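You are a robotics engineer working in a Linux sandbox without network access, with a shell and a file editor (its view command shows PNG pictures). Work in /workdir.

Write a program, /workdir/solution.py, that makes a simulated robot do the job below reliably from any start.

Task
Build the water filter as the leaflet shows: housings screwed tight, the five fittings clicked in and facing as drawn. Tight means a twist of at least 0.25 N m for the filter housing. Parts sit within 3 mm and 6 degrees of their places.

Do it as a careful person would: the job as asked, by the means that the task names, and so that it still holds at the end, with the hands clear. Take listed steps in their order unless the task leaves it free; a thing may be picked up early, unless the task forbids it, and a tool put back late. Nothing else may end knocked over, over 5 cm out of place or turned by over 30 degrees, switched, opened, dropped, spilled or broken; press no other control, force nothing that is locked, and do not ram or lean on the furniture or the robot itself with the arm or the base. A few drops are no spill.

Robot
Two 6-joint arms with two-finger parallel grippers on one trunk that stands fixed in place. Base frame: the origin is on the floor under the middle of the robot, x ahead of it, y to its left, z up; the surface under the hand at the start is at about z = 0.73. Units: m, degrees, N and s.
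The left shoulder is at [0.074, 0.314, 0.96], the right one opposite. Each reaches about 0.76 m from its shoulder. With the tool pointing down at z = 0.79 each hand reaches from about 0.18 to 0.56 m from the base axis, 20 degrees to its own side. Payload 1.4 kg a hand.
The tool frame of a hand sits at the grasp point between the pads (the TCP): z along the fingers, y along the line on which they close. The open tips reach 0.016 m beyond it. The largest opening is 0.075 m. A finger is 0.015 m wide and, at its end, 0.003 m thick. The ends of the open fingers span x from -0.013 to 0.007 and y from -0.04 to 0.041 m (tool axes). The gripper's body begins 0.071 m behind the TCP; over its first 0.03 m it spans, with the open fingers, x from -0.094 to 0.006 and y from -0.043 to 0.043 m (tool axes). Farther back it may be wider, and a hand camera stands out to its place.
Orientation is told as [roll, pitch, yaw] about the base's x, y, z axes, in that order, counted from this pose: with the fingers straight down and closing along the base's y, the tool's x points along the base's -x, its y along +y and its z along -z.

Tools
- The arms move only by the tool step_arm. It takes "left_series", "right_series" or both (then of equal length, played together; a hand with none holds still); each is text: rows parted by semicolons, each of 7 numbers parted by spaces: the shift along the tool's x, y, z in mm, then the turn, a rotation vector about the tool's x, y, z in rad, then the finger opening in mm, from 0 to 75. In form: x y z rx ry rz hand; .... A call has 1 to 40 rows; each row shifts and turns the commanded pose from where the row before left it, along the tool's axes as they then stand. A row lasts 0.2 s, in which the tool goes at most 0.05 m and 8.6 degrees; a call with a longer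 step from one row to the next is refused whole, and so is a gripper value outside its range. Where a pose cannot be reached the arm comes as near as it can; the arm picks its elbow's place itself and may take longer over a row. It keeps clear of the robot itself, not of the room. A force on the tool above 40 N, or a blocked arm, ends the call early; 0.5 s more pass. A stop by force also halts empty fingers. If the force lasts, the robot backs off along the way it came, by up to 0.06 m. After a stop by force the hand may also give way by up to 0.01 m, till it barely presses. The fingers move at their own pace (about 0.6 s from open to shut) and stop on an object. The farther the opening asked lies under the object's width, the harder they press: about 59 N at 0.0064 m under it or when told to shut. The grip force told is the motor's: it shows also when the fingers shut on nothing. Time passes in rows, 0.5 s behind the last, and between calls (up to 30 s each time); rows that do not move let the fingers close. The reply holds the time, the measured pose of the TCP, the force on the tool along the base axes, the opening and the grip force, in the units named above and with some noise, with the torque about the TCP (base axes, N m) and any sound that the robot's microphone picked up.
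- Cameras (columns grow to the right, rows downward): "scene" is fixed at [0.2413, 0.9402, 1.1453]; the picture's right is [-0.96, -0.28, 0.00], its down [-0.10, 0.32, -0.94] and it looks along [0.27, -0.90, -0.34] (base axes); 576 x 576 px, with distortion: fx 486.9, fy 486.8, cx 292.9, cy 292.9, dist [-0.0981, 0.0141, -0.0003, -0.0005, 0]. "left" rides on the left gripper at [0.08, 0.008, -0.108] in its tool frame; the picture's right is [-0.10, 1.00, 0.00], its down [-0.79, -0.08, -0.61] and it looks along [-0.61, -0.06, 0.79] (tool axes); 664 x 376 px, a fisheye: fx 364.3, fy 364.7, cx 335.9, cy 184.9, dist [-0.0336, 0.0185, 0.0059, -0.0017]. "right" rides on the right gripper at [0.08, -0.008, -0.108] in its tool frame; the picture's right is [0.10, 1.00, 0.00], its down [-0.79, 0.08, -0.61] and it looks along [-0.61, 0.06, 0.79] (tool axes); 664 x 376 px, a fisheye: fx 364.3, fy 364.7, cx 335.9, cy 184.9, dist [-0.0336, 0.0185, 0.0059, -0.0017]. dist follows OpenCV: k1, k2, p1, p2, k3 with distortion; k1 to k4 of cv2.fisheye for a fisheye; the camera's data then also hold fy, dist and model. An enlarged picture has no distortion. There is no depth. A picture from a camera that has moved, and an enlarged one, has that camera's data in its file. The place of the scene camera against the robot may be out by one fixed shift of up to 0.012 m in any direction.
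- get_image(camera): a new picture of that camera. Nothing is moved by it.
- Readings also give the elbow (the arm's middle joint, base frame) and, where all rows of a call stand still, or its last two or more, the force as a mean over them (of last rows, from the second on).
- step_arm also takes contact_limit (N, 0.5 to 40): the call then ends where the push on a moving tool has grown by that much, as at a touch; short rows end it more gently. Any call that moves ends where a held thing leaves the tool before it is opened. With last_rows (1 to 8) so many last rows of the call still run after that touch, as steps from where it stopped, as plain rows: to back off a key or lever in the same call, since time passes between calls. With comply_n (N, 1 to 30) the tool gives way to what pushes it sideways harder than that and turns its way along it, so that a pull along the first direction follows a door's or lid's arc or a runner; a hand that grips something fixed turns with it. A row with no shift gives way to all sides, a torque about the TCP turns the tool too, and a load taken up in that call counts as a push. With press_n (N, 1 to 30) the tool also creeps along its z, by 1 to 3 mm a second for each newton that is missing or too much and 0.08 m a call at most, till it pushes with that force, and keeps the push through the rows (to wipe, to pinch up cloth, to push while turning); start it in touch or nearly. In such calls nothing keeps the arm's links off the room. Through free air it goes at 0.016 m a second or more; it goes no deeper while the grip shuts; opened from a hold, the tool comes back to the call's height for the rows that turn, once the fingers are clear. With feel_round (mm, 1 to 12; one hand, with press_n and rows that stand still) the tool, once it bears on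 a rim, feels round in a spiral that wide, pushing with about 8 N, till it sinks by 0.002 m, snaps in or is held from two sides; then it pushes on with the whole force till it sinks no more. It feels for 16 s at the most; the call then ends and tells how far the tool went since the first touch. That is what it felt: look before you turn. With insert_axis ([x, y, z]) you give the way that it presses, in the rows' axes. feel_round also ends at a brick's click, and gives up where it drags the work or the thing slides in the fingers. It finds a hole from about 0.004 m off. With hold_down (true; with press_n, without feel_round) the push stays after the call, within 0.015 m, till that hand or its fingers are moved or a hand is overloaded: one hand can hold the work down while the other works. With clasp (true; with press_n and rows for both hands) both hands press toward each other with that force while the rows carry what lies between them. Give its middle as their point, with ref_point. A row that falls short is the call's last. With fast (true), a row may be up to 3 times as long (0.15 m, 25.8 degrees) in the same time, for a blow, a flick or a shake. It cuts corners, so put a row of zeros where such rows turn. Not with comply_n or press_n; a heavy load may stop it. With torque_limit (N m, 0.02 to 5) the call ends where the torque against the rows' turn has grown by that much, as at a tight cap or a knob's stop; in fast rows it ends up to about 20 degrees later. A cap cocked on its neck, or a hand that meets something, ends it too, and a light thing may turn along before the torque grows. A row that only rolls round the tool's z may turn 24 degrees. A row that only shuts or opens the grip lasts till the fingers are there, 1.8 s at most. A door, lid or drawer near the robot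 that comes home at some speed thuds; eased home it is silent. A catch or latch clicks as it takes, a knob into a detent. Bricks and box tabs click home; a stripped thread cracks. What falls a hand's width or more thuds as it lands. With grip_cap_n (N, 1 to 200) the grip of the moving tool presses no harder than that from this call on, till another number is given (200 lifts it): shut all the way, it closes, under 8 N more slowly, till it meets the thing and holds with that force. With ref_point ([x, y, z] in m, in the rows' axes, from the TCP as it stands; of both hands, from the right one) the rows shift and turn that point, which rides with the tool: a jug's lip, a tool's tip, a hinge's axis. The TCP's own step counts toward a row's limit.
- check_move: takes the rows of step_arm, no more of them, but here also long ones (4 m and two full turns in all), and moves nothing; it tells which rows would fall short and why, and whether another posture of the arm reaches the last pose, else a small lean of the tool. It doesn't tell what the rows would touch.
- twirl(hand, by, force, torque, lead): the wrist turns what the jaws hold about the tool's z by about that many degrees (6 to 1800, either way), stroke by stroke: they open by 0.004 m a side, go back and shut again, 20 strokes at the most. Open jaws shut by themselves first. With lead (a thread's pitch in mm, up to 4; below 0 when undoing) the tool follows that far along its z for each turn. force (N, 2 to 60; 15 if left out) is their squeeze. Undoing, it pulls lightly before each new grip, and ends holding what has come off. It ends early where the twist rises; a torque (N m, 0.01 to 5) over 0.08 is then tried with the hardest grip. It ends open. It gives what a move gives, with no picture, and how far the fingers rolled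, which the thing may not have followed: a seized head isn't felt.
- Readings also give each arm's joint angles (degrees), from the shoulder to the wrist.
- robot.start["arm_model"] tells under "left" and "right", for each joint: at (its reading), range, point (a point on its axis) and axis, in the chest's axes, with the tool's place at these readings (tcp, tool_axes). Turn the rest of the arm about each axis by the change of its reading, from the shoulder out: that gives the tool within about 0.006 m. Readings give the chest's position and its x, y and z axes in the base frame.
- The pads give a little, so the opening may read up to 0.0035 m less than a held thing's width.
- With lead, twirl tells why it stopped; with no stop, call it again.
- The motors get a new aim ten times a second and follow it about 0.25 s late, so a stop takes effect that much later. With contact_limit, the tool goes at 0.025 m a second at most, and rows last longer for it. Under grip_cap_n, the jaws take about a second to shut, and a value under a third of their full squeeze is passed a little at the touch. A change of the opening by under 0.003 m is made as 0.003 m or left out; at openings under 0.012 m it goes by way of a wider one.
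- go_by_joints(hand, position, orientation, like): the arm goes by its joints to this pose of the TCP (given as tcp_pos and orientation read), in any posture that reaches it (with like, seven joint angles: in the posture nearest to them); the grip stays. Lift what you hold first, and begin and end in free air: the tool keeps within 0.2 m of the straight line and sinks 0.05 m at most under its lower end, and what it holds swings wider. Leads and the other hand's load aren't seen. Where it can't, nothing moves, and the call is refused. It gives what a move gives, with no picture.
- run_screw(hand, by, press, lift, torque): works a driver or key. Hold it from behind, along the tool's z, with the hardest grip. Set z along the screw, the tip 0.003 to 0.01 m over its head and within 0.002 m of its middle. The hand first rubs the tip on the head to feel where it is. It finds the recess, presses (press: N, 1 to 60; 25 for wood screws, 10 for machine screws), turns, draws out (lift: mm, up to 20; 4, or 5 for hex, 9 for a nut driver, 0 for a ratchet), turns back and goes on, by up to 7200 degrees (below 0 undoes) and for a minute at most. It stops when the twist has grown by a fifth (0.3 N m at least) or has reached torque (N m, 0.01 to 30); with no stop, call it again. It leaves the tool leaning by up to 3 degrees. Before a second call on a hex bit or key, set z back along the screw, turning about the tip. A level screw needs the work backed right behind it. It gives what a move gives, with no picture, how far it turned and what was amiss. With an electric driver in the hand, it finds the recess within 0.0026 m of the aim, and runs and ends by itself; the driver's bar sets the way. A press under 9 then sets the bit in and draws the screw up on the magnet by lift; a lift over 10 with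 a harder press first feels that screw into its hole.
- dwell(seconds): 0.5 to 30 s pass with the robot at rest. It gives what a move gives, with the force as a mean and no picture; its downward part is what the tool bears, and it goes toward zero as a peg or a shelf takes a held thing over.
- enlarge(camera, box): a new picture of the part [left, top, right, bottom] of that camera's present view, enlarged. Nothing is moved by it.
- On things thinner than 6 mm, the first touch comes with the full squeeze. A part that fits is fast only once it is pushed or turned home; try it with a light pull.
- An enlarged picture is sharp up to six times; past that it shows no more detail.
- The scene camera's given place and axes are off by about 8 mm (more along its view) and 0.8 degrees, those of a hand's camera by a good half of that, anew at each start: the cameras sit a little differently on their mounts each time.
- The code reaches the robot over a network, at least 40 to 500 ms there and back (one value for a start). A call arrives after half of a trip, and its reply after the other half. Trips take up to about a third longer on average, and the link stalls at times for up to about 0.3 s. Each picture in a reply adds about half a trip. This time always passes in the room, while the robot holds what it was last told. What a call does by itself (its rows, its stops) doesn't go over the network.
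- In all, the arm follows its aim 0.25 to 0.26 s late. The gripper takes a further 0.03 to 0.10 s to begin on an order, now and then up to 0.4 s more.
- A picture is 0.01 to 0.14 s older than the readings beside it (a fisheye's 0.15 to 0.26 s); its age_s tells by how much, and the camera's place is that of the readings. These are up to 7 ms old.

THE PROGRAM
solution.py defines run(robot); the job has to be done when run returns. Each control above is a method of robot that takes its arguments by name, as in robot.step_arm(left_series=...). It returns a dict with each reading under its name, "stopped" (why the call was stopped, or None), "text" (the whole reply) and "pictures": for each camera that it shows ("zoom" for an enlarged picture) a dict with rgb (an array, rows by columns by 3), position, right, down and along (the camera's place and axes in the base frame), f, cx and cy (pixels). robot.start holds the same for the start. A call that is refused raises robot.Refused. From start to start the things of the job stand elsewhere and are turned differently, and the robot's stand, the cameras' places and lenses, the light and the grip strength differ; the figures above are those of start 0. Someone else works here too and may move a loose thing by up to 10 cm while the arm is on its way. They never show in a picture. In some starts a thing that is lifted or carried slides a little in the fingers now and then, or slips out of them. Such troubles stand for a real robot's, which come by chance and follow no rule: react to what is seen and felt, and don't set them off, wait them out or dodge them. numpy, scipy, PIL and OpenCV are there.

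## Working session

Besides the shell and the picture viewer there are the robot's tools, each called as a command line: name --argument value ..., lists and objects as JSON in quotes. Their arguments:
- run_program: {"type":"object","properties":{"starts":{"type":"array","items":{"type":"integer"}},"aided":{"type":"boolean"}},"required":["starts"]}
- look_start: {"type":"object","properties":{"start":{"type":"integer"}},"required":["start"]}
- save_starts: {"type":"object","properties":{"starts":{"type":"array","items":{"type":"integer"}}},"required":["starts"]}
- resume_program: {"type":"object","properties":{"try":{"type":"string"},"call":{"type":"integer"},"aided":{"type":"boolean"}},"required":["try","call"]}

Start 0 reads:
clock: 0.0
left_tcp_pos: [0.2239, 0.5009, 1.0093]
left_orientation: [0.7, 0.1, 0.2]
left_ft_force: [0.6, -0.6, 0.0]
left_moment: [0.0, -0.03, -0.08]
left_width: 0.0751
left_finger_force: 0.1
left_joint angles: [-43.6, 3.6, 0.0, 94.2, 81.8, 90.6, -43.5]
left_elbow: [0.0861, 0.325, 1.2231]
right_tcp_pos: [0.2913, -0.4152, 0.9701]
right_orientation: [-0.5, 0.5, 0.0]
right_ft_force: [-0.8, 0.2, -0.6]
right_moment: [-0.04, -0.02, -0.02]
right_width: 0.0751
right_finger_force: 0.0
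right_joint angles: [-22.4, 5.9, 0.0, 100.7, 73.6, 90.6, -22.4]
right_elbow: [0.1041, -0.318, 1.223]
chest position: [-0.0001, 0.0, 0.96]
chest axes: [[1.0, 0.0004, 0.0], [-0.0004, 1.0, 0.0], [0.0, 0.0, 1.0]]
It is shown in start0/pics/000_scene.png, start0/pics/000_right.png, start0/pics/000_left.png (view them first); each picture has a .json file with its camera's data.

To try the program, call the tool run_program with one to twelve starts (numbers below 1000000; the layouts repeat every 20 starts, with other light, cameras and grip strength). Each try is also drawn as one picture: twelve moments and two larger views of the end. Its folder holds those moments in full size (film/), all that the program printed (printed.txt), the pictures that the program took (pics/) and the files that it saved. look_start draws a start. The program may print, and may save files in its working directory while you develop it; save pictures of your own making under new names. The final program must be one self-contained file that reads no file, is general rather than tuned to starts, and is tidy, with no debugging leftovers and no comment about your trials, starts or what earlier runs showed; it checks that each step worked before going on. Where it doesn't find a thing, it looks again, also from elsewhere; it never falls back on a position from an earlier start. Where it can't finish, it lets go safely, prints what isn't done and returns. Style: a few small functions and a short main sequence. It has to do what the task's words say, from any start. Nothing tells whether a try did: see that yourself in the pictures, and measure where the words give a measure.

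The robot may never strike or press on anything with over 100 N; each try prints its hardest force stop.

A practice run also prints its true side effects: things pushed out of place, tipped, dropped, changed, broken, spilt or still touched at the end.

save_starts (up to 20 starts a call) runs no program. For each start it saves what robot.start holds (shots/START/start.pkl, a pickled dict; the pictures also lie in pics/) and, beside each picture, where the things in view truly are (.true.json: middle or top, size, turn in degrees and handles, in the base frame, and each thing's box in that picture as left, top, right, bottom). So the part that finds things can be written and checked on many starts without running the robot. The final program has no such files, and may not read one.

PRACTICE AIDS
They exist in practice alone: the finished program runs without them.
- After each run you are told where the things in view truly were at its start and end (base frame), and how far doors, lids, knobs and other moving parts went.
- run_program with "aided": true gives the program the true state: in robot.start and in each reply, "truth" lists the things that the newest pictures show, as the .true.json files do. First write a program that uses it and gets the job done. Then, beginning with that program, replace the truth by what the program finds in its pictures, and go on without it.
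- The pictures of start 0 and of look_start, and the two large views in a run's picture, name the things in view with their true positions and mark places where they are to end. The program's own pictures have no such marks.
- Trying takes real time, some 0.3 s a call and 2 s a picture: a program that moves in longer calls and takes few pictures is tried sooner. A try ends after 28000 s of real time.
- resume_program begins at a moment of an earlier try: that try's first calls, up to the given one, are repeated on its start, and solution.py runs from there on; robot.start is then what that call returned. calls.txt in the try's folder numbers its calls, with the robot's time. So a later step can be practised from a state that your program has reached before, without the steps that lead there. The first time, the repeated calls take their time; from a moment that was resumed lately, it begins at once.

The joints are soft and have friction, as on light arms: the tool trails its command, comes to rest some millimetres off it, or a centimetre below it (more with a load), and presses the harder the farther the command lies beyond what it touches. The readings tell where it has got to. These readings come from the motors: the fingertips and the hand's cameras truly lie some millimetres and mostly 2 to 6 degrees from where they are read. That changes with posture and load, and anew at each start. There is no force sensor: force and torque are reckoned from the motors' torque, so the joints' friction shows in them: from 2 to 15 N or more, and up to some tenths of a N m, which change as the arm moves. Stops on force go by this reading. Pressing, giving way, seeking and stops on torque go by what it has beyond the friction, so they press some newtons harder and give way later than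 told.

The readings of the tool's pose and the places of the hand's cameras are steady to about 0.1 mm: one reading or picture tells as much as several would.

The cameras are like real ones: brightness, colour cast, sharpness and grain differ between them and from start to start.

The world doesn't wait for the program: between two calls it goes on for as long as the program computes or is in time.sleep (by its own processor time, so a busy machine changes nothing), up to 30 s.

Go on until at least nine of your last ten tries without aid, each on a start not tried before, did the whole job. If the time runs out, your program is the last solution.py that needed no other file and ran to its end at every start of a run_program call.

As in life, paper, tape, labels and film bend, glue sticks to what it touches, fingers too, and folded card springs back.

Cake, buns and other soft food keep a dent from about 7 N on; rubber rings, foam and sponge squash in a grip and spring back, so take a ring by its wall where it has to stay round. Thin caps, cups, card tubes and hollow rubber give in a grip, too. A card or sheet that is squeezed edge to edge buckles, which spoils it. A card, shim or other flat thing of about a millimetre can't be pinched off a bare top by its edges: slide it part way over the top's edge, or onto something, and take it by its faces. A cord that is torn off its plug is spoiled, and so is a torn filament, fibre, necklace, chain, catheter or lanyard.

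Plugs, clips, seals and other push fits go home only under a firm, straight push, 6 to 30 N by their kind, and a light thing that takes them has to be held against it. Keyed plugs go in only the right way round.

```bash
cd /workdir; ls -laR . | head -50; cat start0/pics/*.json; nproc; free -g; python3 -c "import numpy, scipy, cv2, PIL; print(numpy.__version__, scipy.__version__, cv2.__version__, PIL.__version__)"; pip list 2>/dev/null
```

```text
.:
total 16
drwxr-xr-x  4 agent agent 4096 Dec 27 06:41 .
drwxr-xr-x 22 root  root  4096 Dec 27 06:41 ..
drwxr-xr-x  2 agent agent 4096 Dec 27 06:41 pics
drwxr-xr-x  3 agent agent 4096 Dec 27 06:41 start0

./pics:
total 8
drwxr-xr-x 2 agent agent 4096 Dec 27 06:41 .
drwxr-xr-x 4 agent agent 4096 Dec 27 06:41 ..

./start0:
total 12
drwxr-xr-x 3 agent agent 4096 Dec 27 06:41 .
drwxr-xr-x 4 agent agent 4096 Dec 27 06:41 ..
drwxr-xr-x 2 agent agent 4096 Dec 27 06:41 pics

./start0/pics:
total 1224
drwxr-xr-x 2 agent agent   4096 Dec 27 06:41 .
drwxr-xr-x 3 agent agent   4096 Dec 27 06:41 ..
-rw-r--r-- 1 agent agent    275 Jan  1  1970 000_left.json
-rw-r--r-- 1 agent agent 349560 Jan  1  1970 000_left.png
-rw-r--r-- 1 agent agent    277 Jan  1  1970 000_right.json
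-rw-r--r-- 1 agent agent 369677 Jan  1  1970 000_right.png
-rw-r--r-- 1 agent agent    278 Jan  1  1970 000_scene.json
-rw-r--r-- 1 agent agent 507678 Jan  1  1970 000_scene.png
{"position": [0.1443, 0.5072, 1.1165], "right": [0.0939, 0.9956, 0.012], "down": [0.7883, -0.0817, 0.6099], "along": [0.6081, -0.0478, -0.7924], "f": 364.3, "cx": 335.9, "cy": 184.9, "fy": 364.7, "dist": [-0.0336, 0.0185, 0.0059, -0.0017], "model": "fisheye", "age_s": 0.202}{"position": [0.2119, -0.4227, 1.0784], "right": [-0.0979, 0.9952, -0.0076], "down": [0.7916, 0.0825, 0.6055], "along": [0.6031, 0.0532, -0.7959], "f": 364.3, "cx": 335.9, "cy": 184.9, "fy": 364.7, "dist": [-0.0336, 0.0185, 0.0059, -0.0017], "model": "fisheye", "age_s": 0.189}{"position": [0.2413, 0.9402, 1.1453], "right": [-0.9594, -0.2822, 0.0], "down": [-0.0951, 0.3233, -0.9415], "along": [0.2657, -0.9032, -0.337], "f": 486.9, "cx": 292.9, "cy": 292.9, "fy": 486.8, "dist": [-0.0981, 0.0141, -0.0003, -0.0005, 0], "model": "radial", "age_s": 0.089}2
               total        used        free      shared  buff/cache   available
Mem:               3           0           3           0           0           3
Swap:              0           0           0
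2.3.5 1.16.1 4.12.0 12.3.0
```

View /workdir/start0/pics/000_scene.png

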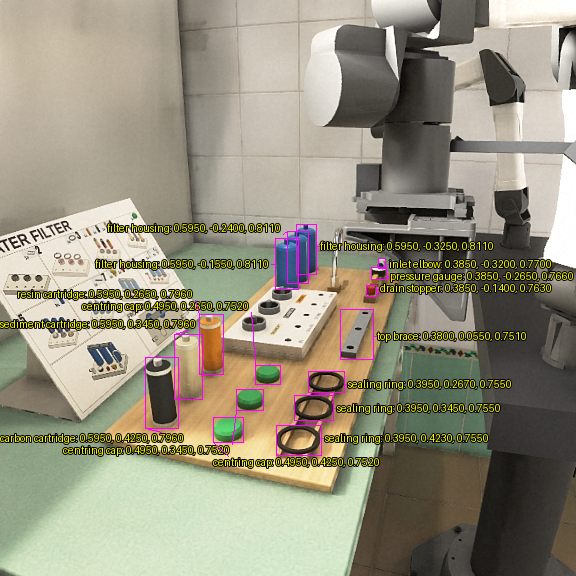

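View /workdir/start0/pics/000_right.png

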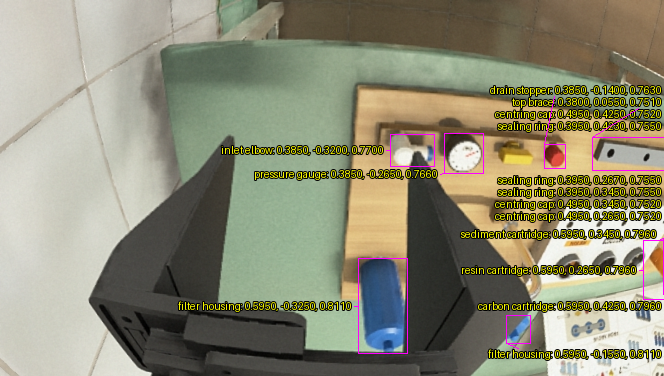

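View /workdir/start0/pics/000_left.png

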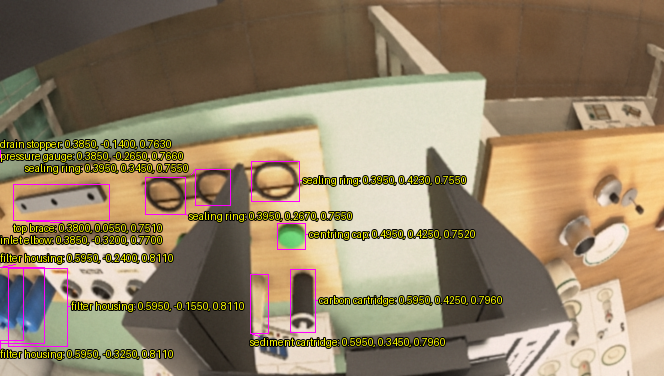

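save_starts --starts '[0,1,2,3,4,5,6,7,8,9,10,11,12,13,14,15,16,17,18,19]'

```text
shots/0: start.pkl, pics/000_scene.true.json, pics/000_right.true.json, pics/000_left.true.json
shots/1: start.pkl, pics/000_scene.true.json, pics/000_right.true.json, pics/000_left.true.json
shots/2: start.pkl, pics/000_scene.true.json, pics/000_right.true.json, pics/000_left.true.json
shots/3: start.pkl, pics/000_scene.true.json, pics/000_right.true.json, pics/000_left.true.json
shots/4: start.pkl, pics/000_scene.true.json, pics/000_right.true.json, pics/000_left.true.json
shots/5: start.pkl, pics/000_scene.true.json, pics/000_right.true.json, pics/000_left.true.json
shots/6: start.pkl, pics/000_scene.true.json, pics/000_right.true.json, pics/000_left.true.json
shots/7: start.pkl, pics/000_scene.true.json, pics/000_right.true.json, pics/000_left.true.json
shots/8: start.pkl, pics/000_scene.true.json, pics/000_right.true.json, pics/000_left.true.json
shots/9: start.pkl, pics/000_scene.true.json, pics/000_right.true.json, pics/000_left.true.json
shots/10: start.pkl, pics/000_scene.true.json, pics/000_right.true.json, pics/000_left.true.json
shots/11: start.pkl, pics/000_scene.true.json, pics/000_right.true.json, pics/000_left.true.json
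shots/12: start.pkl, pics/000_scene.true.json, pics/000_right.true.json, pics/000_left.true.json
shots/13: start.pkl, pics/000_scene.true.json, pics/000_right.true.json, pics/000_left.true.json
shots/14: start.pkl, pics/000_scene.true.json, pics/000_right.true.json, pics/000_left.true.json
shots/15: start.pkl, pics/000_scene.true.json, pics/000_right.true.json, pics/000_left.true.json
shots/16: start.pkl, pics/000_scene.true.json, pics/000_right.true.json, pics/000_left.true.json
shots/17: start.pkl, pics/000_scene.true.json, pics/000_right.true.json, pics/000_left.true.json
shots/18: start.pkl, pics/000_scene.true.json, pics/000_right.true.json, pics/000_left.true.json
shots/19: start.pkl, pics/000_scene.true.json, pics/000_right.true.json, pics/000_left.true.json
```

look_start --start 1

```text
clock: 0.0
left_tcp_pos: [0.2977, 0.2598, 1.0198]
left_orientation: [-0.1, -0.4, -0.1]
left_ft_force: [-0.5, 0.7, 0.7]
left_moment: [-0.01, 0.01, 0.0]
left_width: 0.0749
left_finger_force: 0.0
left_joint angles: [8.2, 3.0, 0.0, 92.4, 84.2, 90.0, 8.1]
left_elbow: [0.093, 0.295, 1.2238]
right_tcp_pos: [0.2917, -0.416, 0.9698]
right_orientation: [-0.7, 0.3, -0.1]
right_ft_force: [-0.3, -0.3, -0.5]
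right_moment: [0.02, 0.01, 0.01]
right_width: 0.0749
right_finger_force: 0.0
right_joint angles: [-22.4, 5.9, 0.0, 100.7, 73.4, 90.8, -22.3]
right_elbow: [0.1039, -0.3181, 1.2229]
chest position: [0.0, 0.0, 0.96]
chest axes: [[1.0, 0.0004, 0.0], [-0.0004, 1.0, 0.0], [0.0, 0.0, 1.0]]
pictures: runs/002_start1/pics/000_scene.png, runs/002_start1/pics/000_right.png, runs/002_start1/pics/000_left.png
```

```bash
cd /workdir; ls shots/0 shots/0/pics; cat shots/0/pics/000_scene.true.json; echo; python3 -c "
import pickle
d=pickle.load(open('shots/0/start.pkl','rb'))
for k,v in d.items():
    if k=='pictures':
        for c,p in v.items(): print(c,{a:(b if a!='rgb' else b.shape) for a,b in p.items()})
    else: print(k,v)
"
```

```text
shots/0:
pics
start.pkl

shots/0/pics:
000_left.json
000_left.png
000_left.true.json
000_right.json
000_right.png
000_right.true.json
000_scene.json
000_scene.png
000_scene.true.json
{"time_s": 0.0, "things": [{"name": "sealing ring", "centre": [0.395, 0.267, 0.755], "size": [0.057, 0.057, 0.005], "yaw": -90.0, "tilt": 0, "foot_top_z": [0.753, 0.758], "box": [308, 371, 344, 392]}, {"name": "sediment cartridge", "centre": [0.595, 0.345, 0.796], "size": [0.034, 0.034, 0.102], "yaw": -90.0, "tilt": 0, "foot_top_z": [0.745, 0.847], "box": [174, 334, 202, 399]}, {"name": "centring cap", "centre": [0.495, 0.265, 0.752], "size": [0.04, 0.04, 0.015], "yaw": -90.0, "tilt": 0, "foot_top_z": [0.745, 0.76], "box": [255, 365, 280, 384]}, {"name": "sealing ring", "centre": [0.395, 0.345, 0.755], "size": [0.057, 0.057, 0.005], "yaw": -90.0, "tilt": 0, "foot_top_z": [0.753, 0.758], "box": [294, 395, 333, 420]}, {"name": "carbon cartridge", "centre": [0.595, 0.425, 0.796], "size": [0.034, 0.034, 0.102], "yaw": -90.0, "tilt": 0, "foot_top_z": [0.745, 0.847], "box":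 [145, 357, 178, 428]}, {"name": "centring cap", "centre": [0.495, 0.345, 0.752], "size": [0.04, 0.04, 0.015], "yaw": -90.0, "tilt": 0, "foot_top_z": [0.745, 0.76], "box": [236, 389, 263, 410]}, {"name": "sealing ring", "centre": [0.395, 0.423, 0.755], "size": [0.057, 0.057, 0.005], "yaw": -90.0, "tilt": 0, "foot_top_z": [0.753, 0.758], "box": [276, 425, 321, 455]}, {"name": "resin cartridge", "centre": [0.595, 0.265, 0.796], "size": [0.034, 0.034, 0.102], "yaw": -90.0, "tilt": 0, "foot_top_z": [0.745, 0.847], "box": [199, 314, 223, 374]}, {"name": "centring cap", "centre": [0.495, 0.425, 0.752], "size": [0.04, 0.04, 0.015], "yaw": -90.0, "tilt": 0, "foot_top_z": [0.745, 0.76], "box": [213, 417, 243, 442]}, {"name": "top brace", "centre": [0.38, 0.055, 0.751], "size": [0.21, 0.028, 0.012], "yaw": -90.0, "tilt": 0, "foot_top_z": [0.745, 0.757], "box": [340, 309, 373, 359]}, {"name": "filter housing", "centre": [0.595, -0.155, 0.811], "size": [0.055, 0.055, 0.132], "yaw": -90.0, "tilt": 0, "foot_top_z": [0.745, 0.877], "box": [275, 238, 298, 289]}, {"name": "filter housing", "centre": [0.595, -0.24, 0.811], "size": [0.055, 0.055, 0.132], "yaw": -90.0, "tilt": 0, "foot_top_z": [0.745, 0.877], "box": [287, 231, 308, 283]}, {"name": "filter housing", "centre": [0.595, -0.325, 0.811], "size": [0.055, 0.055, 0.132], "yaw": -90.0, "tilt": 0, "foot_top_z": [0.745, 0.877], "box": [296, 224, 316, 274]}, {"name": "inlet elbow", "centre": [0.385, -0.32, 0.77], "size": [0.039, 0.02, 0.046], "yaw": -90.0, "tilt": 0, "foot_top_z": [0.747, 0.793], "box": [378, 258, 385, 268]}, {"name": "pressure gauge", "centre": [0.385, -0.265, 0.766], "size": [0.038, 0.038, 0.038], "yaw": -90.0, "tilt": 0, "foot_top_z": [0.747, 0.785], "box": [371, 267, 386, 279]}, {"name": "drain stopper", "centre": [0.385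, -0.14, 0.763], "size": [0.022, 0.022, 0.032], "yaw": -90.0, "tilt": 0, "foot_top_z": [0.747, 0.779], "box": [366, 285, 376, 296]}]}
stopped None
text clock: 0.0
left_tcp_pos: [0.2239, 0.5009, 1.0093]
left_orientation: [0.7, 0.1, 0.2]
left_ft_force: [0.6, -0.6, 0.0]
left_moment: [0.0, -0.03, -0.08]
left_width: 0.0751
left_finger_force: 0.1
left_joint angles: [-43.6, 3.6, 0.0, 94.2, 81.8, 90.6, -43.5]
left_elbow: [0.0861, 0.325, 1.2231]
right_tcp_pos: [0.2913, -0.4152, 0.9701]
right_orientation: [-0.5, 0.5, 0.0]
right_ft_force: [-0.8, 0.2, -0.6]
right_moment: [-0.04, -0.02, -0.02]
right_width: 0.0751
right_finger_force: 0.0
right_joint angles: [-22.4, 5.9, 0.0, 100.7, 73.6, 90.6, -22.4]
right_elbow: [0.1041, -0.318, 1.223]
chest position: [-0.0001, 0.0, 0.96]
chest axes: [[1.0, 0.0004, 0.0], [-0.0004, 1.0, 0.0], [0.0, 0.0, 1.0]]
clock 0.0
left_tcp_pos [0.2239, 0.5009, 1.0093]
left_orientation [0.7, 0.1, 0.2]
left_ft_force [0.6, -0.6, 0.0]
left_moment [0.0, -0.03, -0.08]
left_width 0.0751
left_finger_force 0.1
left_joint angles [-43.6, 3.6, 0.0, 94.2, 81.8, 90.6, -43.5]
left_elbow [0.0861, 0.325, 1.2231]
right_tcp_pos [0.2913, -0.4152, 0.9701]
right_orientation [-0.5, 0.5, 0.0]
right_ft_force [-0.8, 0.2, -0.6]
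right_moment [-0.04, -0.02, -0.02]
right_width 0.0751
right_finger_force 0.0
right_joint angles [-22.4, 5.9, 0.0, 100.7, 73.6, 90.6, -22.4]
right_elbow [0.1041, -0.318, 1.223]
chest position [-0.0001, 0.0, 0.96]
chest axes [[1.0, 0.0004, 0.0], [-0.0004, 1.0, 0.0], [0.0, 0.0, 1.0]]
scene {'position': array([0.2413, 0.9402, 1.1453]), 'right': array([-0.9594, -0.2822,  0.    ]), 'down': array([-0.0951,  0.3233, -0.9415]), 'along': array([ 0.2657, -0.9032, -0.337 ]), 'f': 486.9, 'cx': 292.9, 'cy': 292.9, 'fy': 486.8, 'dist': array([-0.0981,  0.0141, -0.0003, -0.0005,  0.    ]), 'model': 'radial', 'age_s': 0.089, 'rgb': (576, 576, 3)}
right {'position': array([ 0.2119, -0.4227,  1.0784]), 'right': array([-0.0979,  0.9952, -0.0076]), 'down': array([0.7916, 0.0825, 0.6055]), 'along': array([ 0.6031,  0.0532, -0.7959]), 'f': 364.3, 'cx': 335.9, 'cy': 184.9, 'fy': 364.7, 'dist': array([-0.0336,  0.0185,  0.0059, -0.0017]), 'model': 'fisheye', 'age_s': 0.189, 'rgb': (376, 664, 3)}
left {'position': array([0.1443, 0.5072, 1.1165]), 'right': array([0.0939, 0.9956, 0.012 ]), 'down': array([ 0.7883, -0.0817,  0.6099]), 'along': array([ 0.6081, -0.0478, -0.7924]), 'f': 364.3, 'cx': 335.9, 'cy': 184.9, 'fy': 364.7, 'dist': array([-0.0336,  0.0185,  0.0059, -0.0017]), 'model': 'fisheye', 'age_s': 0.202, 'rgb': (376, 664, 3)}
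arm_model {'left': {'at': [-43.63, 3.63, 0.0, 94.18, 81.8, 90.6, -43.48], 'range': [[-148.0, 173.0], [-88.0, 118.0], [0.0, 0.0], [2.0, 175.0], [-88.0, 88.0], [2.0, 178.0], [-118.0, 118.0]], 'point': [[0.06, 0.3, -0.0409], [0.0745, 0.3138, 0.0], [0.0745, 0.3138, 0.0], [0.0866, 0.3253, 0.2635], [0.2682, 0.4984, 0.2896], [0.2971, 0.526, 0.2159], [0.2684, 0.4992, 0.1803]], 'axis': [[0.0, 0.0, -1.0], [-0.69, 0.7238, 0.0], [0.0, 0.0, 0.0], [-0.69, 0.7238, 0.0], [-0.69, 0.7238, 0.0], [0.7238, 0.69, 0.0068], [0.0024, -0.0123, 0.9999]], 'slides': [False, False, False, False, False, False, False], 'tcp': [0.2241, 0.5007, 0.0494], 'tool_axes': [[-1.0, -0.0026, 0.0023], [-0.0026, 0.9999, 0.0123], [-0.0024, 0.0123, -0.9999]]}, 'right': {'at': [-22.39, 5.95, 0.0, 100.68, 73.63, 90.64, -22.36], 'range': [[-148.0, 173.0], [-88.0, 118.0], [0.0, 0.0], [2.0, 175.0], [-88.0, 88.0], [2.0, 178.0], [-118.0, 118.0]], 'point': [[0.06, -0.3, -0.0409], [0.0785, -0.3076, 0.0], [0.0785, -0.3076, 0.0], [0.1038, -0.318, 0.2626], [0.3367, -0.414, 0.25], [0.3729, -0.4289, 0.1758], [0.3361, -0.4142, 0.1407]], 'axis': [[0.0, 0.0, 1.0], [0.381, 0.9246, 0.0], [0.0, 0.0, 0.0], [0.381, 0.9246, 0.0], [0.381, 0.9246, 0.0], [-0.9246, 0.381, 0.0044], [-0.0083, -0.0086, -0.9999]], 'slides': [False, False, False, False, False, False, False], 'tcp': [0.291, -0.4153, 0.0101], 'tool_axes': [[-1.0, 0.0006, 0.0083], [0.0005, 1.0, -0.0086], [-0.0083, -0.0086, -0.9999]]}}
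```

View /workdir/runs/002_start1/pics/000_scene.png

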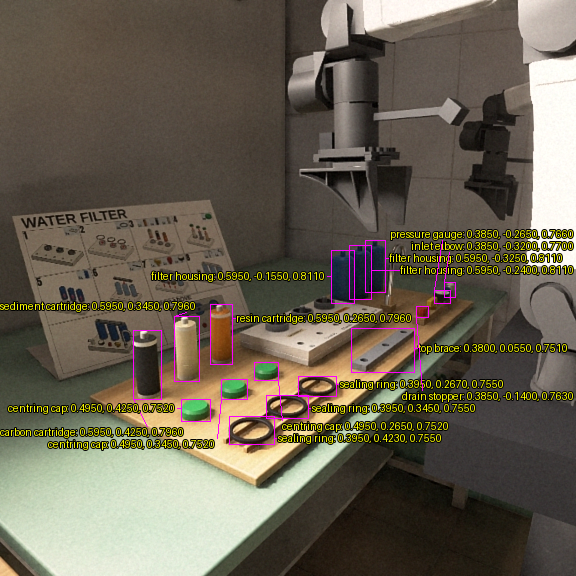

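```bash
cd /workdir; cat > /tmp/a.py <<'E'
import json,glob,pickle
for s in range(20):
    seen={}
    for c in ['scene','left','right']:
        for t in json.load(open(f'shots/{s}/pics/000_{c}.true.json'))['things']:
            seen[(t['name'],tuple(t['centre']))]=t
    d=pickle.load(open(f'shots/{s}/start.pkl','rb'))
    print('==',s,d['left_tcp_pos'],d['right_tcp_pos'],d['chest position'],d['chest axes'][0],d['scene']['position'])
    print('  ', '; '.join(f"{k[0][:8]} {k[1][0]:.3f},{k[1][1]:.3f},{k[1][2]:.3f},{v['yaw']:.0f}" for k,v in sorted(seen.items())))
E
python3 /tmp/a.py
python3 - <<'E'
import pickle,numpy as np
from PIL import Image
for c,n in (('scene',5),('left',4),('right',4)):
    ims=[pickle.load(open(f'/workdir/shots/{s}/start.pkl','rb'))[c]['rgb'] for s in range(20)]
    rows=[np.hstack(ims[i:i+n]) for i in range(0,20,n)]
    im=Image.fromarray(np.vstack(rows)); im.thumbnail((2000,2000)); im.save(f'/tmp/all_{c}.png')
E
```

```text
Traceback (most recent call last):
  File "/tmp/a.py", line 8, in <module>
    print('==',s,d['left_tcp_pos'],d['right_tcp_pos'],d['chest position'],d['chest axes'][0],d['scene']['position'])
                                                                                             ~^^^^^^^^^
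KeyError: 'scene'
Traceback (most recent call last):
  File "<stdin>", line 4, in <module>
KeyError: 'scene'
```

View /tmp/all_scene.png

```text
The path /tmp/all_scene.png does not exist. Please provide a valid path.
```

```bash
cd /workdir; sed -i "s/d\['scene'\]/d['pictures']['scene']/" /tmp/a.py; python3 /tmp/a.py
python3 - <<'E'
import pickle,numpy as np
from PIL import Image
for c,n in (('scene',5),('left',4),('right',4)):
    ims=[pickle.load(open(f'/workdir/shots/{s}/start.pkl','rb'))['pictures'][c]['rgb'] for s in range(20)]
    rows=[np.hstack(ims[i:i+n]) for i in range(0,20,n)]
    im=Image.fromarray(np.vstack(rows)); im.thumbnail((2000,2000)); im.save(f'/tmp/all_{c}.png')
E
```

```text
== 0 [0.2239, 0.5009, 1.0093] [0.2913, -0.4152, 0.9701] [-0.0001, 0.0, 0.96] [1.0, 0.0004, 0.0] [0.2413 0.9402 1.1453]
   carbon c 0.595,0.425,0.796,-90; centring 0.495,0.265,0.752,-90; centring 0.495,0.345,0.752,-90; centring 0.495,0.425,0.752,-90; drain st 0.385,-0.140,0.763,-90; filter h 0.595,-0.325,0.811,-90; filter h 0.595,-0.240,0.811,-90; filter h 0.595,-0.155,0.811,-90; inlet el 0.385,-0.320,0.770,-90; pressure 0.385,-0.265,0.766,-90; resin ca 0.595,0.265,0.796,-90; sealing  0.395,0.267,0.755,-90; sealing  0.395,0.345,0.755,-90; sealing  0.395,0.423,0.755,-90; sediment 0.595,0.345,0.796,-90; top brac 0.380,0.055,0.751,-90
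== 1 [0.2977, 0.2598, 1.0198] [0.2917, -0.416, 0.9698] [0.0, 0.0, 0.96] [1.0, 0.0004, 0.0] [0.0301 0.8551 1.0981]
   carbon c 0.595,0.425,0.796,-90; centring 0.495,0.265,0.752,-90; centring 0.495,0.345,0.752,-90; centring 0.495,0.425,0.752,-90; drain st 0.385,-0.140,0.763,-90; filter h 0.595,-0.325,0.811,-90; filter h 0.595,-0.240,0.811,-90; filter h 0.595,-0.155,0.811,-90; inlet el 0.385,-0.320,0.770,-90; pressure 0.385,-0.265,0.766,-90; resin ca 0.595,0.265,0.796,-90; sealing  0.395,0.267,0.755,-90; sealing  0.395,0.345,0.755,-90; sealing  0.395,0.423,0.755,-90; sediment 0.595,0.345,0.796,-90; top brac 0.380,0.055,0.751,-90
== 2 [0.3392, 0.2004, 0.9721] [0.2923, -0.416, 1.0062] [0.0002, 0.0001, 0.96] [1.0, 0.0, 0.0] [-0.0199  1.2062  1.2019]
   carbon c 0.595,0.425,0.796,-90; centring 0.495,0.265,0.752,-90; centring 0.495,0.345,0.752,-90; centring 0.495,0.425,0.752,-90; drain st 0.385,-0.140,0.763,-90; filter h 0.595,-0.325,0.811,-90; filter h 0.595,-0.240,0.811,-90; filter h 0.595,-0.155,0.811,-90; inlet el 0.385,-0.320,0.770,-90; pressure 0.385,-0.265,0.766,-90; resin ca 0.595,0.265,0.796,-90; sealing  0.395,0.267,0.755,-90; sealing  0.395,0.345,0.755,-90; sealing  0.395,0.423,0.755,-90; sediment 0.595,0.345,0.796,-90; top brac 0.380,0.055,0.751,-90
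== 3 [0.3133, 0.2398, 0.9722] [0.2903, -0.4154, 0.9698] [-0.0001, 0.0, 0.9601] [1.0, 0.0004, 0.0] [0.3628 0.9189 1.0567]
   carbon c 0.595,0.425,0.796,-90; centring 0.495,0.265,0.752,-90; centring 0.495,0.345,0.752,-90; centring 0.495,0.425,0.752,-90; drain st 0.385,-0.140,0.763,-90; filter h 0.595,-0.325,0.811,-90; filter h 0.595,-0.240,0.811,-90; filter h 0.595,-0.155,0.811,-90; inlet el 0.385,-0.320,0.770,-90; pressure 0.385,-0.265,0.766,-90; resin ca 0.595,0.265,0.796,-90; sealing  0.395,0.267,0.755,-90; sealing  0.395,0.345,0.755,-90; sealing  0.395,0.423,0.755,-90; sediment 0.595,0.345,0.796,-90; top brac 0.380,0.055,0.751,-90
== 4 [0.2246, 0.5017, 1.0175] [0.2936, -0.417, 1.0152] [-0.0, 0.0001, 0.9598] [1.0, 0.0004, 0.0] [0.0047 1.6062 1.353 ]
   carbon c 0.595,0.425,0.796,-90; centring 0.495,0.265,0.752,-90; centring 0.495,0.345,0.752,-90; centring 0.495,0.425,0.752,-90; drain st 0.385,-0.140,0.763,-90; filter h 0.595,-0.325,0.811,-90; filter h 0.595,-0.240,0.811,-90; filter h 0.595,-0.155,0.811,-90; inlet el 0.385,-0.320,0.770,-90; pressure 0.385,-0.265,0.766,-90; resin ca 0.595,0.265,0.796,-90; sealing  0.395,0.267,0.755,-90; sealing  0.395,0.345,0.755,-90; sealing  0.395,0.423,0.755,-90; sediment 0.595,0.345,0.796,-90; top brac 0.380,0.055,0.751,-90
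== 5 [0.3287, 0.2804, 0.9722] [0.294, -0.4173, 0.9937] [-0.0001, 0.0, 0.9602] [1.0, 0.0004, 0.0] [0.0274 0.7967 1.1257]
   carbon c 0.595,0.425,0.796,-90; centring 0.495,0.265,0.752,-90; centring 0.495,0.345,0.752,-90; centring 0.495,0.425,0.752,-90; drain st 0.385,-0.140,0.763,-90; filter h 0.595,-0.325,0.811,-90; filter h 0.595,-0.240,0.811,-90; filter h 0.595,-0.155,0.811,-90; inlet el 0.385,-0.320,0.770,-90; pressure 0.385,-0.265,0.766,-90; resin ca 0.595,0.265,0.796,-90; sealing  0.395,0.267,0.755,-90; sealing  0.395,0.345,0.755,-90; sealing  0.395,0.423,0.755,-90; sediment 0.595,0.345,0.796,-90; top brac 0.380,0.055,0.751,-90
== 6 [0.3032, 0.2539, 1.0066] [0.293, -0.4155, 0.9997] [0.0001, -0.0002, 0.9601] [1.0, 0.0, 0.0] [0.0652 0.822  1.1029]
   carbon c 0.595,0.425,0.796,-90; centring 0.495,0.265,0.752,-90; centring 0.495,0.345,0.752,-90; centring 0.495,0.425,0.752,-90; drain st 0.385,-0.140,0.763,-90; filter h 0.595,-0.325,0.811,-90; filter h 0.595,-0.240,0.811,-90; filter h 0.595,-0.155,0.811,-90; inlet el 0.385,-0.320,0.770,-90; pressure 0.385,-0.265,0.766,-90; resin ca 0.595,0.265,0.796,-90; sealing  0.395,0.267,0.755,-90; sealing  0.395,0.345,0.755,-90; sealing  0.395,0.423,0.755,-90; sediment 0.595,0.345,0.796,-90; top brac 0.380,0.055,0.751,-90
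== 7 [0.345, 0.264, 0.9725] [0.2931, -0.4165, 0.9694] [-0.0001, -0.0003, 0.9599] [1.0, 0.0, 0.0] [-0.0486  0.7628  1.094 ]
   carbon c 0.595,0.425,0.796,-90; centring 0.495,0.265,0.752,-90; centring 0.495,0.345,0.752,-90; centring 0.495,0.425,0.752,-90; drain st 0.385,-0.140,0.763,-90; filter h 0.595,-0.325,0.811,-90; filter h 0.595,-0.240,0.811,-90; filter h 0.595,-0.155,0.811,-90; inlet el 0.385,-0.320,0.770,-90; pressure 0.385,-0.265,0.766,-90; resin ca 0.595,0.265,0.796,-90; sealing  0.395,0.267,0.755,-90; sealing  0.395,0.345,0.755,-90; sealing  0.395,0.423,0.755,-90; sediment 0.595,0.345,0.796,-90; top brac 0.380,0.055,0.751,-90
== 8 [0.3121, 0.2416, 0.9716] [0.2916, -0.4146, 0.9707] [0.0, -0.0, 0.9601] [1.0, 0.0004, 0.0] [0.143  0.8871 1.2436]
   carbon c 0.595,0.425,0.796,-90; centring 0.495,0.265,0.752,-90; centring 0.495,0.345,0.752,-90; centring 0.495,0.425,0.752,-90; drain st 0.385,-0.140,0.763,-90; filter h 0.595,-0.325,0.811,-90; filter h 0.595,-0.240,0.811,-90; filter h 0.595,-0.155,0.811,-90; inlet el 0.385,-0.320,0.770,-90; pressure 0.385,-0.265,0.766,-90; resin ca 0.595,0.265,0.796,-90; sealing  0.395,0.267,0.755,-90; sealing  0.395,0.345,0.755,-90; sealing  0.395,0.423,0.755,-90; sediment 0.595,0.345,0.796,-90; top brac 0.380,0.055,0.751,-90
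== 9 [0.2252, 0.5045, 0.9719] [0.3198, -0.093, 0.9734] [0.0002, 0.0001, 0.96] [1.0, 0.0, 0.0] [0.2715 0.9388 1.2065]
   carbon c 0.595,0.425,0.796,-90; centring 0.495,0.265,0.752,-90; centring 0.495,0.345,0.752,-90; centring 0.495,0.425,0.752,-90; drain st 0.385,-0.140,0.763,-90; filter h 0.595,-0.325,0.811,-90; filter h 0.595,-0.240,0.811,-90; filter h 0.595,-0.155,0.811,-90; inlet el 0.385,-0.320,0.770,-90; pressure 0.385,-0.265,0.766,-90; resin ca 0.595,0.265,0.796,-90; sealing  0.395,0.267,0.755,-90; sealing  0.395,0.345,0.755,-90; sealing  0.395,0.423,0.755,-90; sediment 0.595,0.345,0.796,-90; top brac 0.380,0.055,0.751,-90
== 10 [0.224, 0.5018, 1.0007] [0.2917, -0.4155, 0.971] [0.0001, 0.0001, 0.9601] [1.0, 0.0004, 0.0] [0.2484 0.0502 1.858 ]
   carbon c 0.595,0.425,0.796,-90; centring 0.495,0.265,0.752,-90; centring 0.495,0.345,0.752,-90; centring 0.495,0.425,0.752,-90; drain st 0.385,-0.140,0.763,-90; filter h 0.595,-0.325,0.811,-90; filter h 0.595,-0.240,0.811,-90; filter h 0.595,-0.155,0.811,-90; inlet el 0.385,-0.320,0.770,-90; pressure 0.385,-0.265,0.766,-90; resin ca 0.595,0.265,0.796,-90; sealing  0.395,0.267,0.755,-90; sealing  0.395,0.345,0.755,-90; sealing  0.395,0.423,0.755,-90; sediment 0.595,0.345,0.796,-90; top brac 0.380,0.055,0.751,-90
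== 11 [0.2968, 0.2583, 0.9953] [0.2929, -0.4162, 0.9701] [-0.0, 0.0001, 0.9598] [1.0, 0.0004, 0.0] [0.4571 0.9152 1.2147]
   carbon c 0.595,0.425,0.796,-90; centring 0.495,0.265,0.752,-90; centring 0.495,0.345,0.752,-90; centring 0.495,0.425,0.752,-90; drain st 0.385,-0.140,0.763,-90; filter h 0.595,-0.325,0.811,-90; filter h 0.595,-0.240,0.811,-90; filter h 0.595,-0.155,0.811,-90; inlet el 0.385,-0.320,0.770,-90; pressure 0.385,-0.265,0.766,-90; resin ca 0.595,0.265,0.796,-90; sealing  0.395,0.267,0.755,-90; sealing  0.395,0.345,0.755,-90; sealing  0.395,0.423,0.755,-90; sediment 0.595,0.345,0.796,-90; top brac 0.380,0.055,0.751,-90
== 12 [0.2254, 0.502, 0.9712] [0.2949, -0.4155, 0.9725] [-0.0, -0.0, 0.9598] [1.0, 0.0, 0.0] [0.2485 0.907  1.2536]
   carbon c 0.595,0.425,0.796,-90; centring 0.495,0.265,0.752,-90; centring 0.495,0.345,0.752,-90; centring 0.495,0.425,0.752,-90; drain st 0.385,-0.140,0.763,-90; filter h 0.595,-0.325,0.811,-90; filter h 0.595,-0.240,0.811,-90; filter h 0.595,-0.155,0.811,-90; inlet el 0.385,-0.320,0.770,-90; pressure 0.385,-0.265,0.766,-90; resin ca 0.595,0.265,0.796,-90; sealing  0.395,0.267,0.755,-90; sealing  0.395,0.345,0.755,-90; sealing  0.395,0.423,0.755,-90; sediment 0.595,0.345,0.796,-90; top brac 0.380,0.055,0.751,-90
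== 13 [0.2998, 0.2549, 0.9721] [0.2915, -0.4155, 0.9691] [0.0001, 0.0001, 0.96] [1.0, 0.0004, 0.0] [0.1159 0.8506 1.0673]
   carbon c 0.595,0.425,0.796,-90; centring 0.495,0.265,0.752,-90; centring 0.495,0.345,0.752,-90; centring 0.495,0.425,0.752,-90; drain st 0.385,-0.140,0.763,-90; filter h 0.595,-0.325,0.811,-90; filter h 0.595,-0.240,0.811,-90; filter h 0.595,-0.155,0.811,-90; inlet el 0.385,-0.320,0.770,-90; pressure 0.385,-0.265,0.766,-90; resin ca 0.595,0.265,0.796,-90; sealing  0.395,0.267,0.755,-90; sealing  0.395,0.345,0.755,-90; sealing  0.395,0.423,0.755,-90; sediment 0.595,0.345,0.796,-90; top brac 0.380,0.055,0.751,-90
== 14 [0.2236, 0.5003, 1.0183] [0.2918, -0.4154, 0.9704] [0.0001, 0.0001, 0.9602] [1.0, 0.0004, 0.0] [0.0656 0.8883 1.089 ]
   carbon c 0.595,0.425,0.796,-90; centring 0.495,0.265,0.752,-90; centring 0.495,0.345,0.752,-90; centring 0.495,0.425,0.752,-90; drain st 0.385,-0.140,0.763,-90; filter h 0.595,-0.325,0.811,-90; filter h 0.595,-0.240,0.811,-90; filter h 0.595,-0.155,0.811,-90; inlet el 0.385,-0.320,0.770,-90; pressure 0.385,-0.265,0.766,-90; resin ca 0.595,0.265,0.796,-90; sealing  0.395,0.267,0.755,-90; sealing  0.395,0.345,0.755,-90; sealing  0.395,0.423,0.755,-90; sediment 0.595,0.345,0.796,-90; top brac 0.380,0.055,0.751,-90
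== 15 [0.225, 0.5012, 0.9711] [0.2897, -0.4145, 0.9704] [-0.0, -0.0001, 0.96] [1.0, 0.0004, 0.0] [-0.3075  1.5216  1.2154]
   carbon c 0.595,0.425,0.796,-90; centring 0.495,0.265,0.752,-90; centring 0.495,0.345,0.752,-90; centring 0.495,0.425,0.752,-90; drain st 0.385,-0.140,0.763,-90; filter h 0.595,-0.325,0.811,-90; filter h 0.595,-0.240,0.811,-90; filter h 0.595,-0.155,0.811,-90; inlet el 0.385,-0.320,0.770,-90; pressure 0.385,-0.265,0.766,-90; resin ca 0.595,0.265,0.796,-90; sealing  0.395,0.267,0.755,-90; sealing  0.395,0.345,0.755,-90; sealing  0.395,0.423,0.755,-90; sediment 0.595,0.345,0.796,-90; top brac 0.380,0.055,0.751,-90
== 16 [0.3187, 0.238, 1.0076] [0.2906, -0.4158, 0.97] [-0.0001, -0.0001, 0.9599] [1.0, 0.0, 0.0] [0.0326 0.8088 1.086 ]
   carbon c 0.595,0.425,0.796,-90; centring 0.495,0.265,0.752,-90; centring 0.495,0.345,0.752,-90; centring 0.495,0.425,0.752,-90; drain st 0.385,-0.140,0.763,-90; filter h 0.595,-0.325,0.811,-90; filter h 0.595,-0.240,0.811,-90; filter h 0.595,-0.155,0.811,-90; inlet el 0.385,-0.320,0.770,-90; pressure 0.385,-0.265,0.766,-90; resin ca 0.595,0.265,0.796,-90; sealing  0.395,0.267,0.755,-90; sealing  0.395,0.345,0.755,-90; sealing  0.395,0.423,0.755,-90; sediment 0.595,0.345,0.796,-90; top brac 0.380,0.055,0.751,-90
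== 17 [0.2246, 0.5038, 0.9723] [0.2919, -0.4155, 0.9714] [0.0, -0.0, 0.9597] [1.0, 0.0004, 0.0] [-0.0738  1.1732  1.2462]
   carbon c 0.595,0.425,0.796,-90; centring 0.495,0.265,0.752,-90; centring 0.495,0.345,0.752,-90; centring 0.495,0.425,0.752,-90; drain st 0.385,-0.140,0.763,-90; filter h 0.595,-0.325,0.811,-90; filter h 0.595,-0.240,0.811,-90; filter h 0.595,-0.155,0.811,-90; inlet el 0.385,-0.320,0.770,-90; pressure 0.385,-0.265,0.766,-90; resin ca 0.595,0.265,0.796,-90; sealing  0.395,0.267,0.755,-90; sealing  0.395,0.345,0.755,-90; sealing  0.395,0.423,0.755,-90; sediment 0.595,0.345,0.796,-90; top brac 0.380,0.055,0.751,-90
== 18 [0.3423, 0.1965, 0.9732] [0.2939, -0.4171, 0.9711] [0.0002, -0.0, 0.9599] [1.0, 0.0, 0.0] [-0.2637  1.4316  1.418 ]
   carbon c 0.595,0.425,0.796,-90; centring 0.495,0.265,0.752,-90; centring 0.495,0.345,0.752,-90; centring 0.495,0.425,0.752,-90; drain st 0.385,-0.140,0.763,-90; filter h 0.595,-0.325,0.811,-90; filter h 0.595,-0.240,0.811,-90; filter h 0.595,-0.155,0.811,-90; inlet el 0.385,-0.320,0.770,-90; pressure 0.385,-0.265,0.766,-90; resin ca 0.595,0.265,0.796,-90; sealing  0.395,0.267,0.755,-90; sealing  0.395,0.345,0.755,-90; sealing  0.395,0.423,0.755,-90; sediment 0.595,0.345,0.796,-90; top brac 0.380,0.055,0.751,-90
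== 19 [0.2251, 0.5041, 0.9709] [0.2906, -0.4151, 0.97] [0.0, 0.0, 0.9601] [1.0, 0.0004, 0.0] [-0.1055  1.5714  1.395 ]
   carbon c 0.595,0.425,0.796,-90; centring 0.495,0.265,0.752,-90; centring 0.495,0.345,0.752,-90; centring 0.495,0.425,0.752,-90; drain st 0.385,-0.140,0.763,-90; filter h 0.595,-0.325,0.811,-90; filter h 0.595,-0.240,0.811,-90; filter h 0.595,-0.155,0.811,-90; inlet el 0.385,-0.320,0.770,-90; pressure 0.385,-0.265,0.766,-90; resin ca 0.595,0.265,0.796,-90; sealing  0.395,0.267,0.755,-90; sealing  0.395,0.345,0.755,-90; sealing  0.395,0.423,0.755,-90; sediment 0.595,0.345,0.796,-90; top brac 0.380,0.055,0.751,-90
```

View /tmp/all_scene.png

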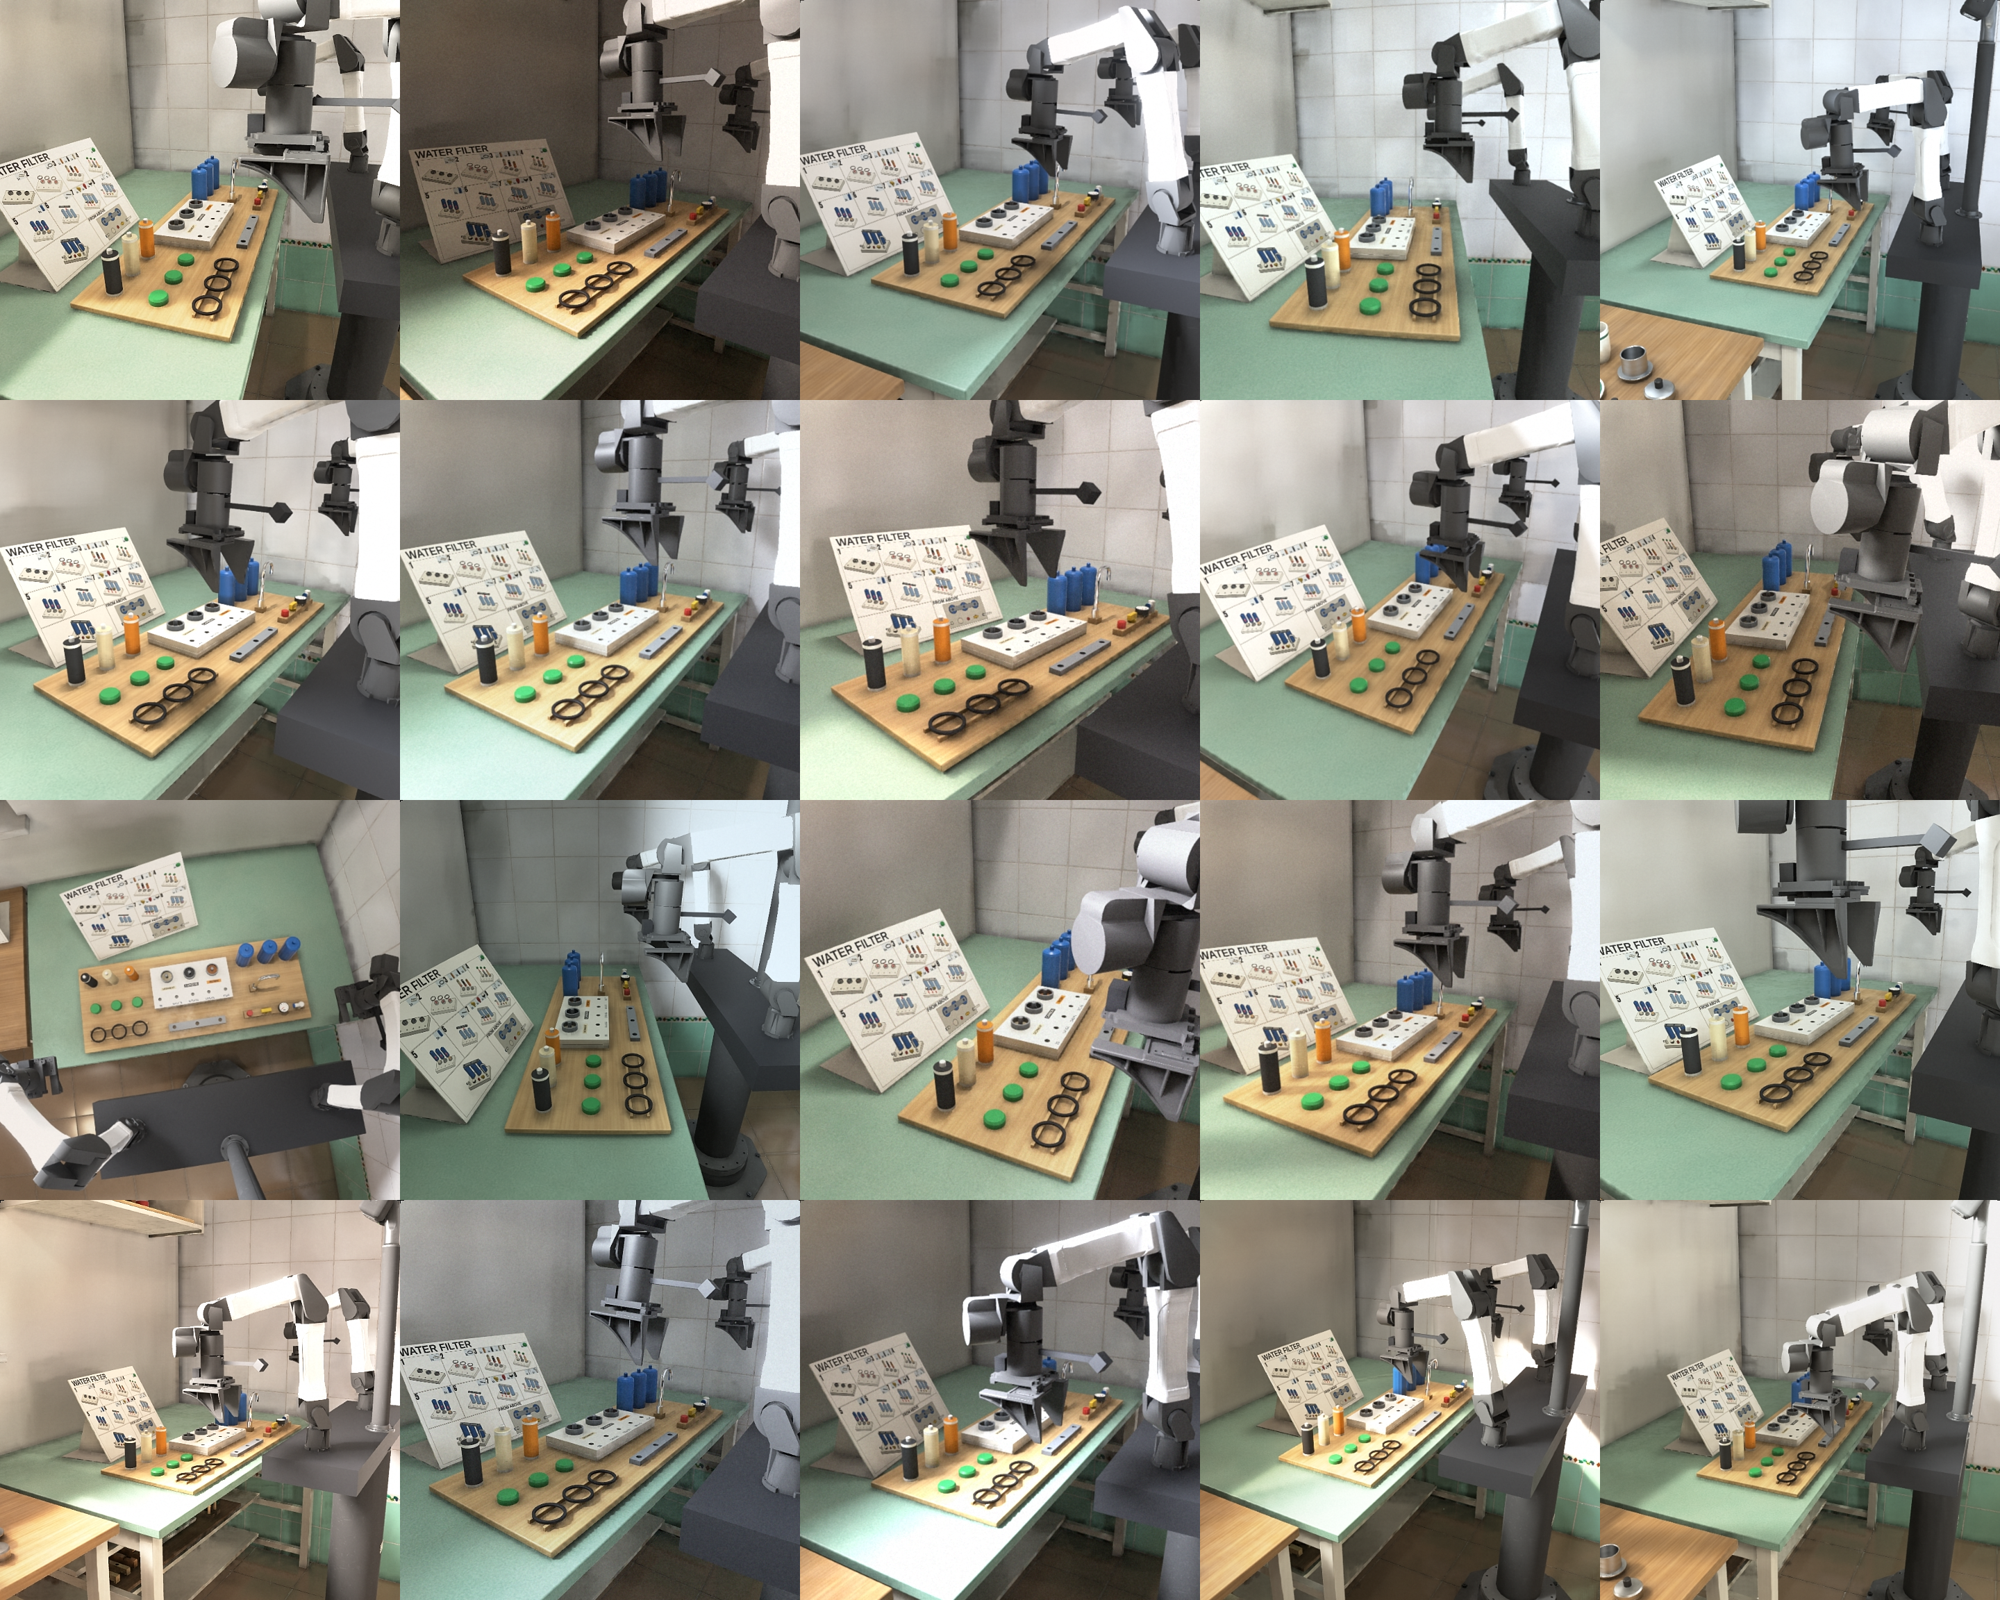

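```bash
cd /workdir; cat > solution.py <<'E'
import numpy as np
from PIL import Image
def run(robot):
    print([m for m in dir(robot) if not m.startswith('__')])
    print(robot.start.keys())
    print(robot.start.get('truth'))
    k=0
    for box in ([10,195,250,385],[10,200,130,300],[110,195,230,295],[20,270,140,370],[110,260,250,380],[230,270,370,380],[360,230,480,340],[110,300,240,430],[200,350,350,460],[310,230,420,320]):
        r=robot.enlarge(camera='scene',box=box)
        print(r['text'], {a:(b if a!='rgb' else b.shape) for a,b in r['pictures']['zoom'].items()})
E
```

```text
(no output)
```

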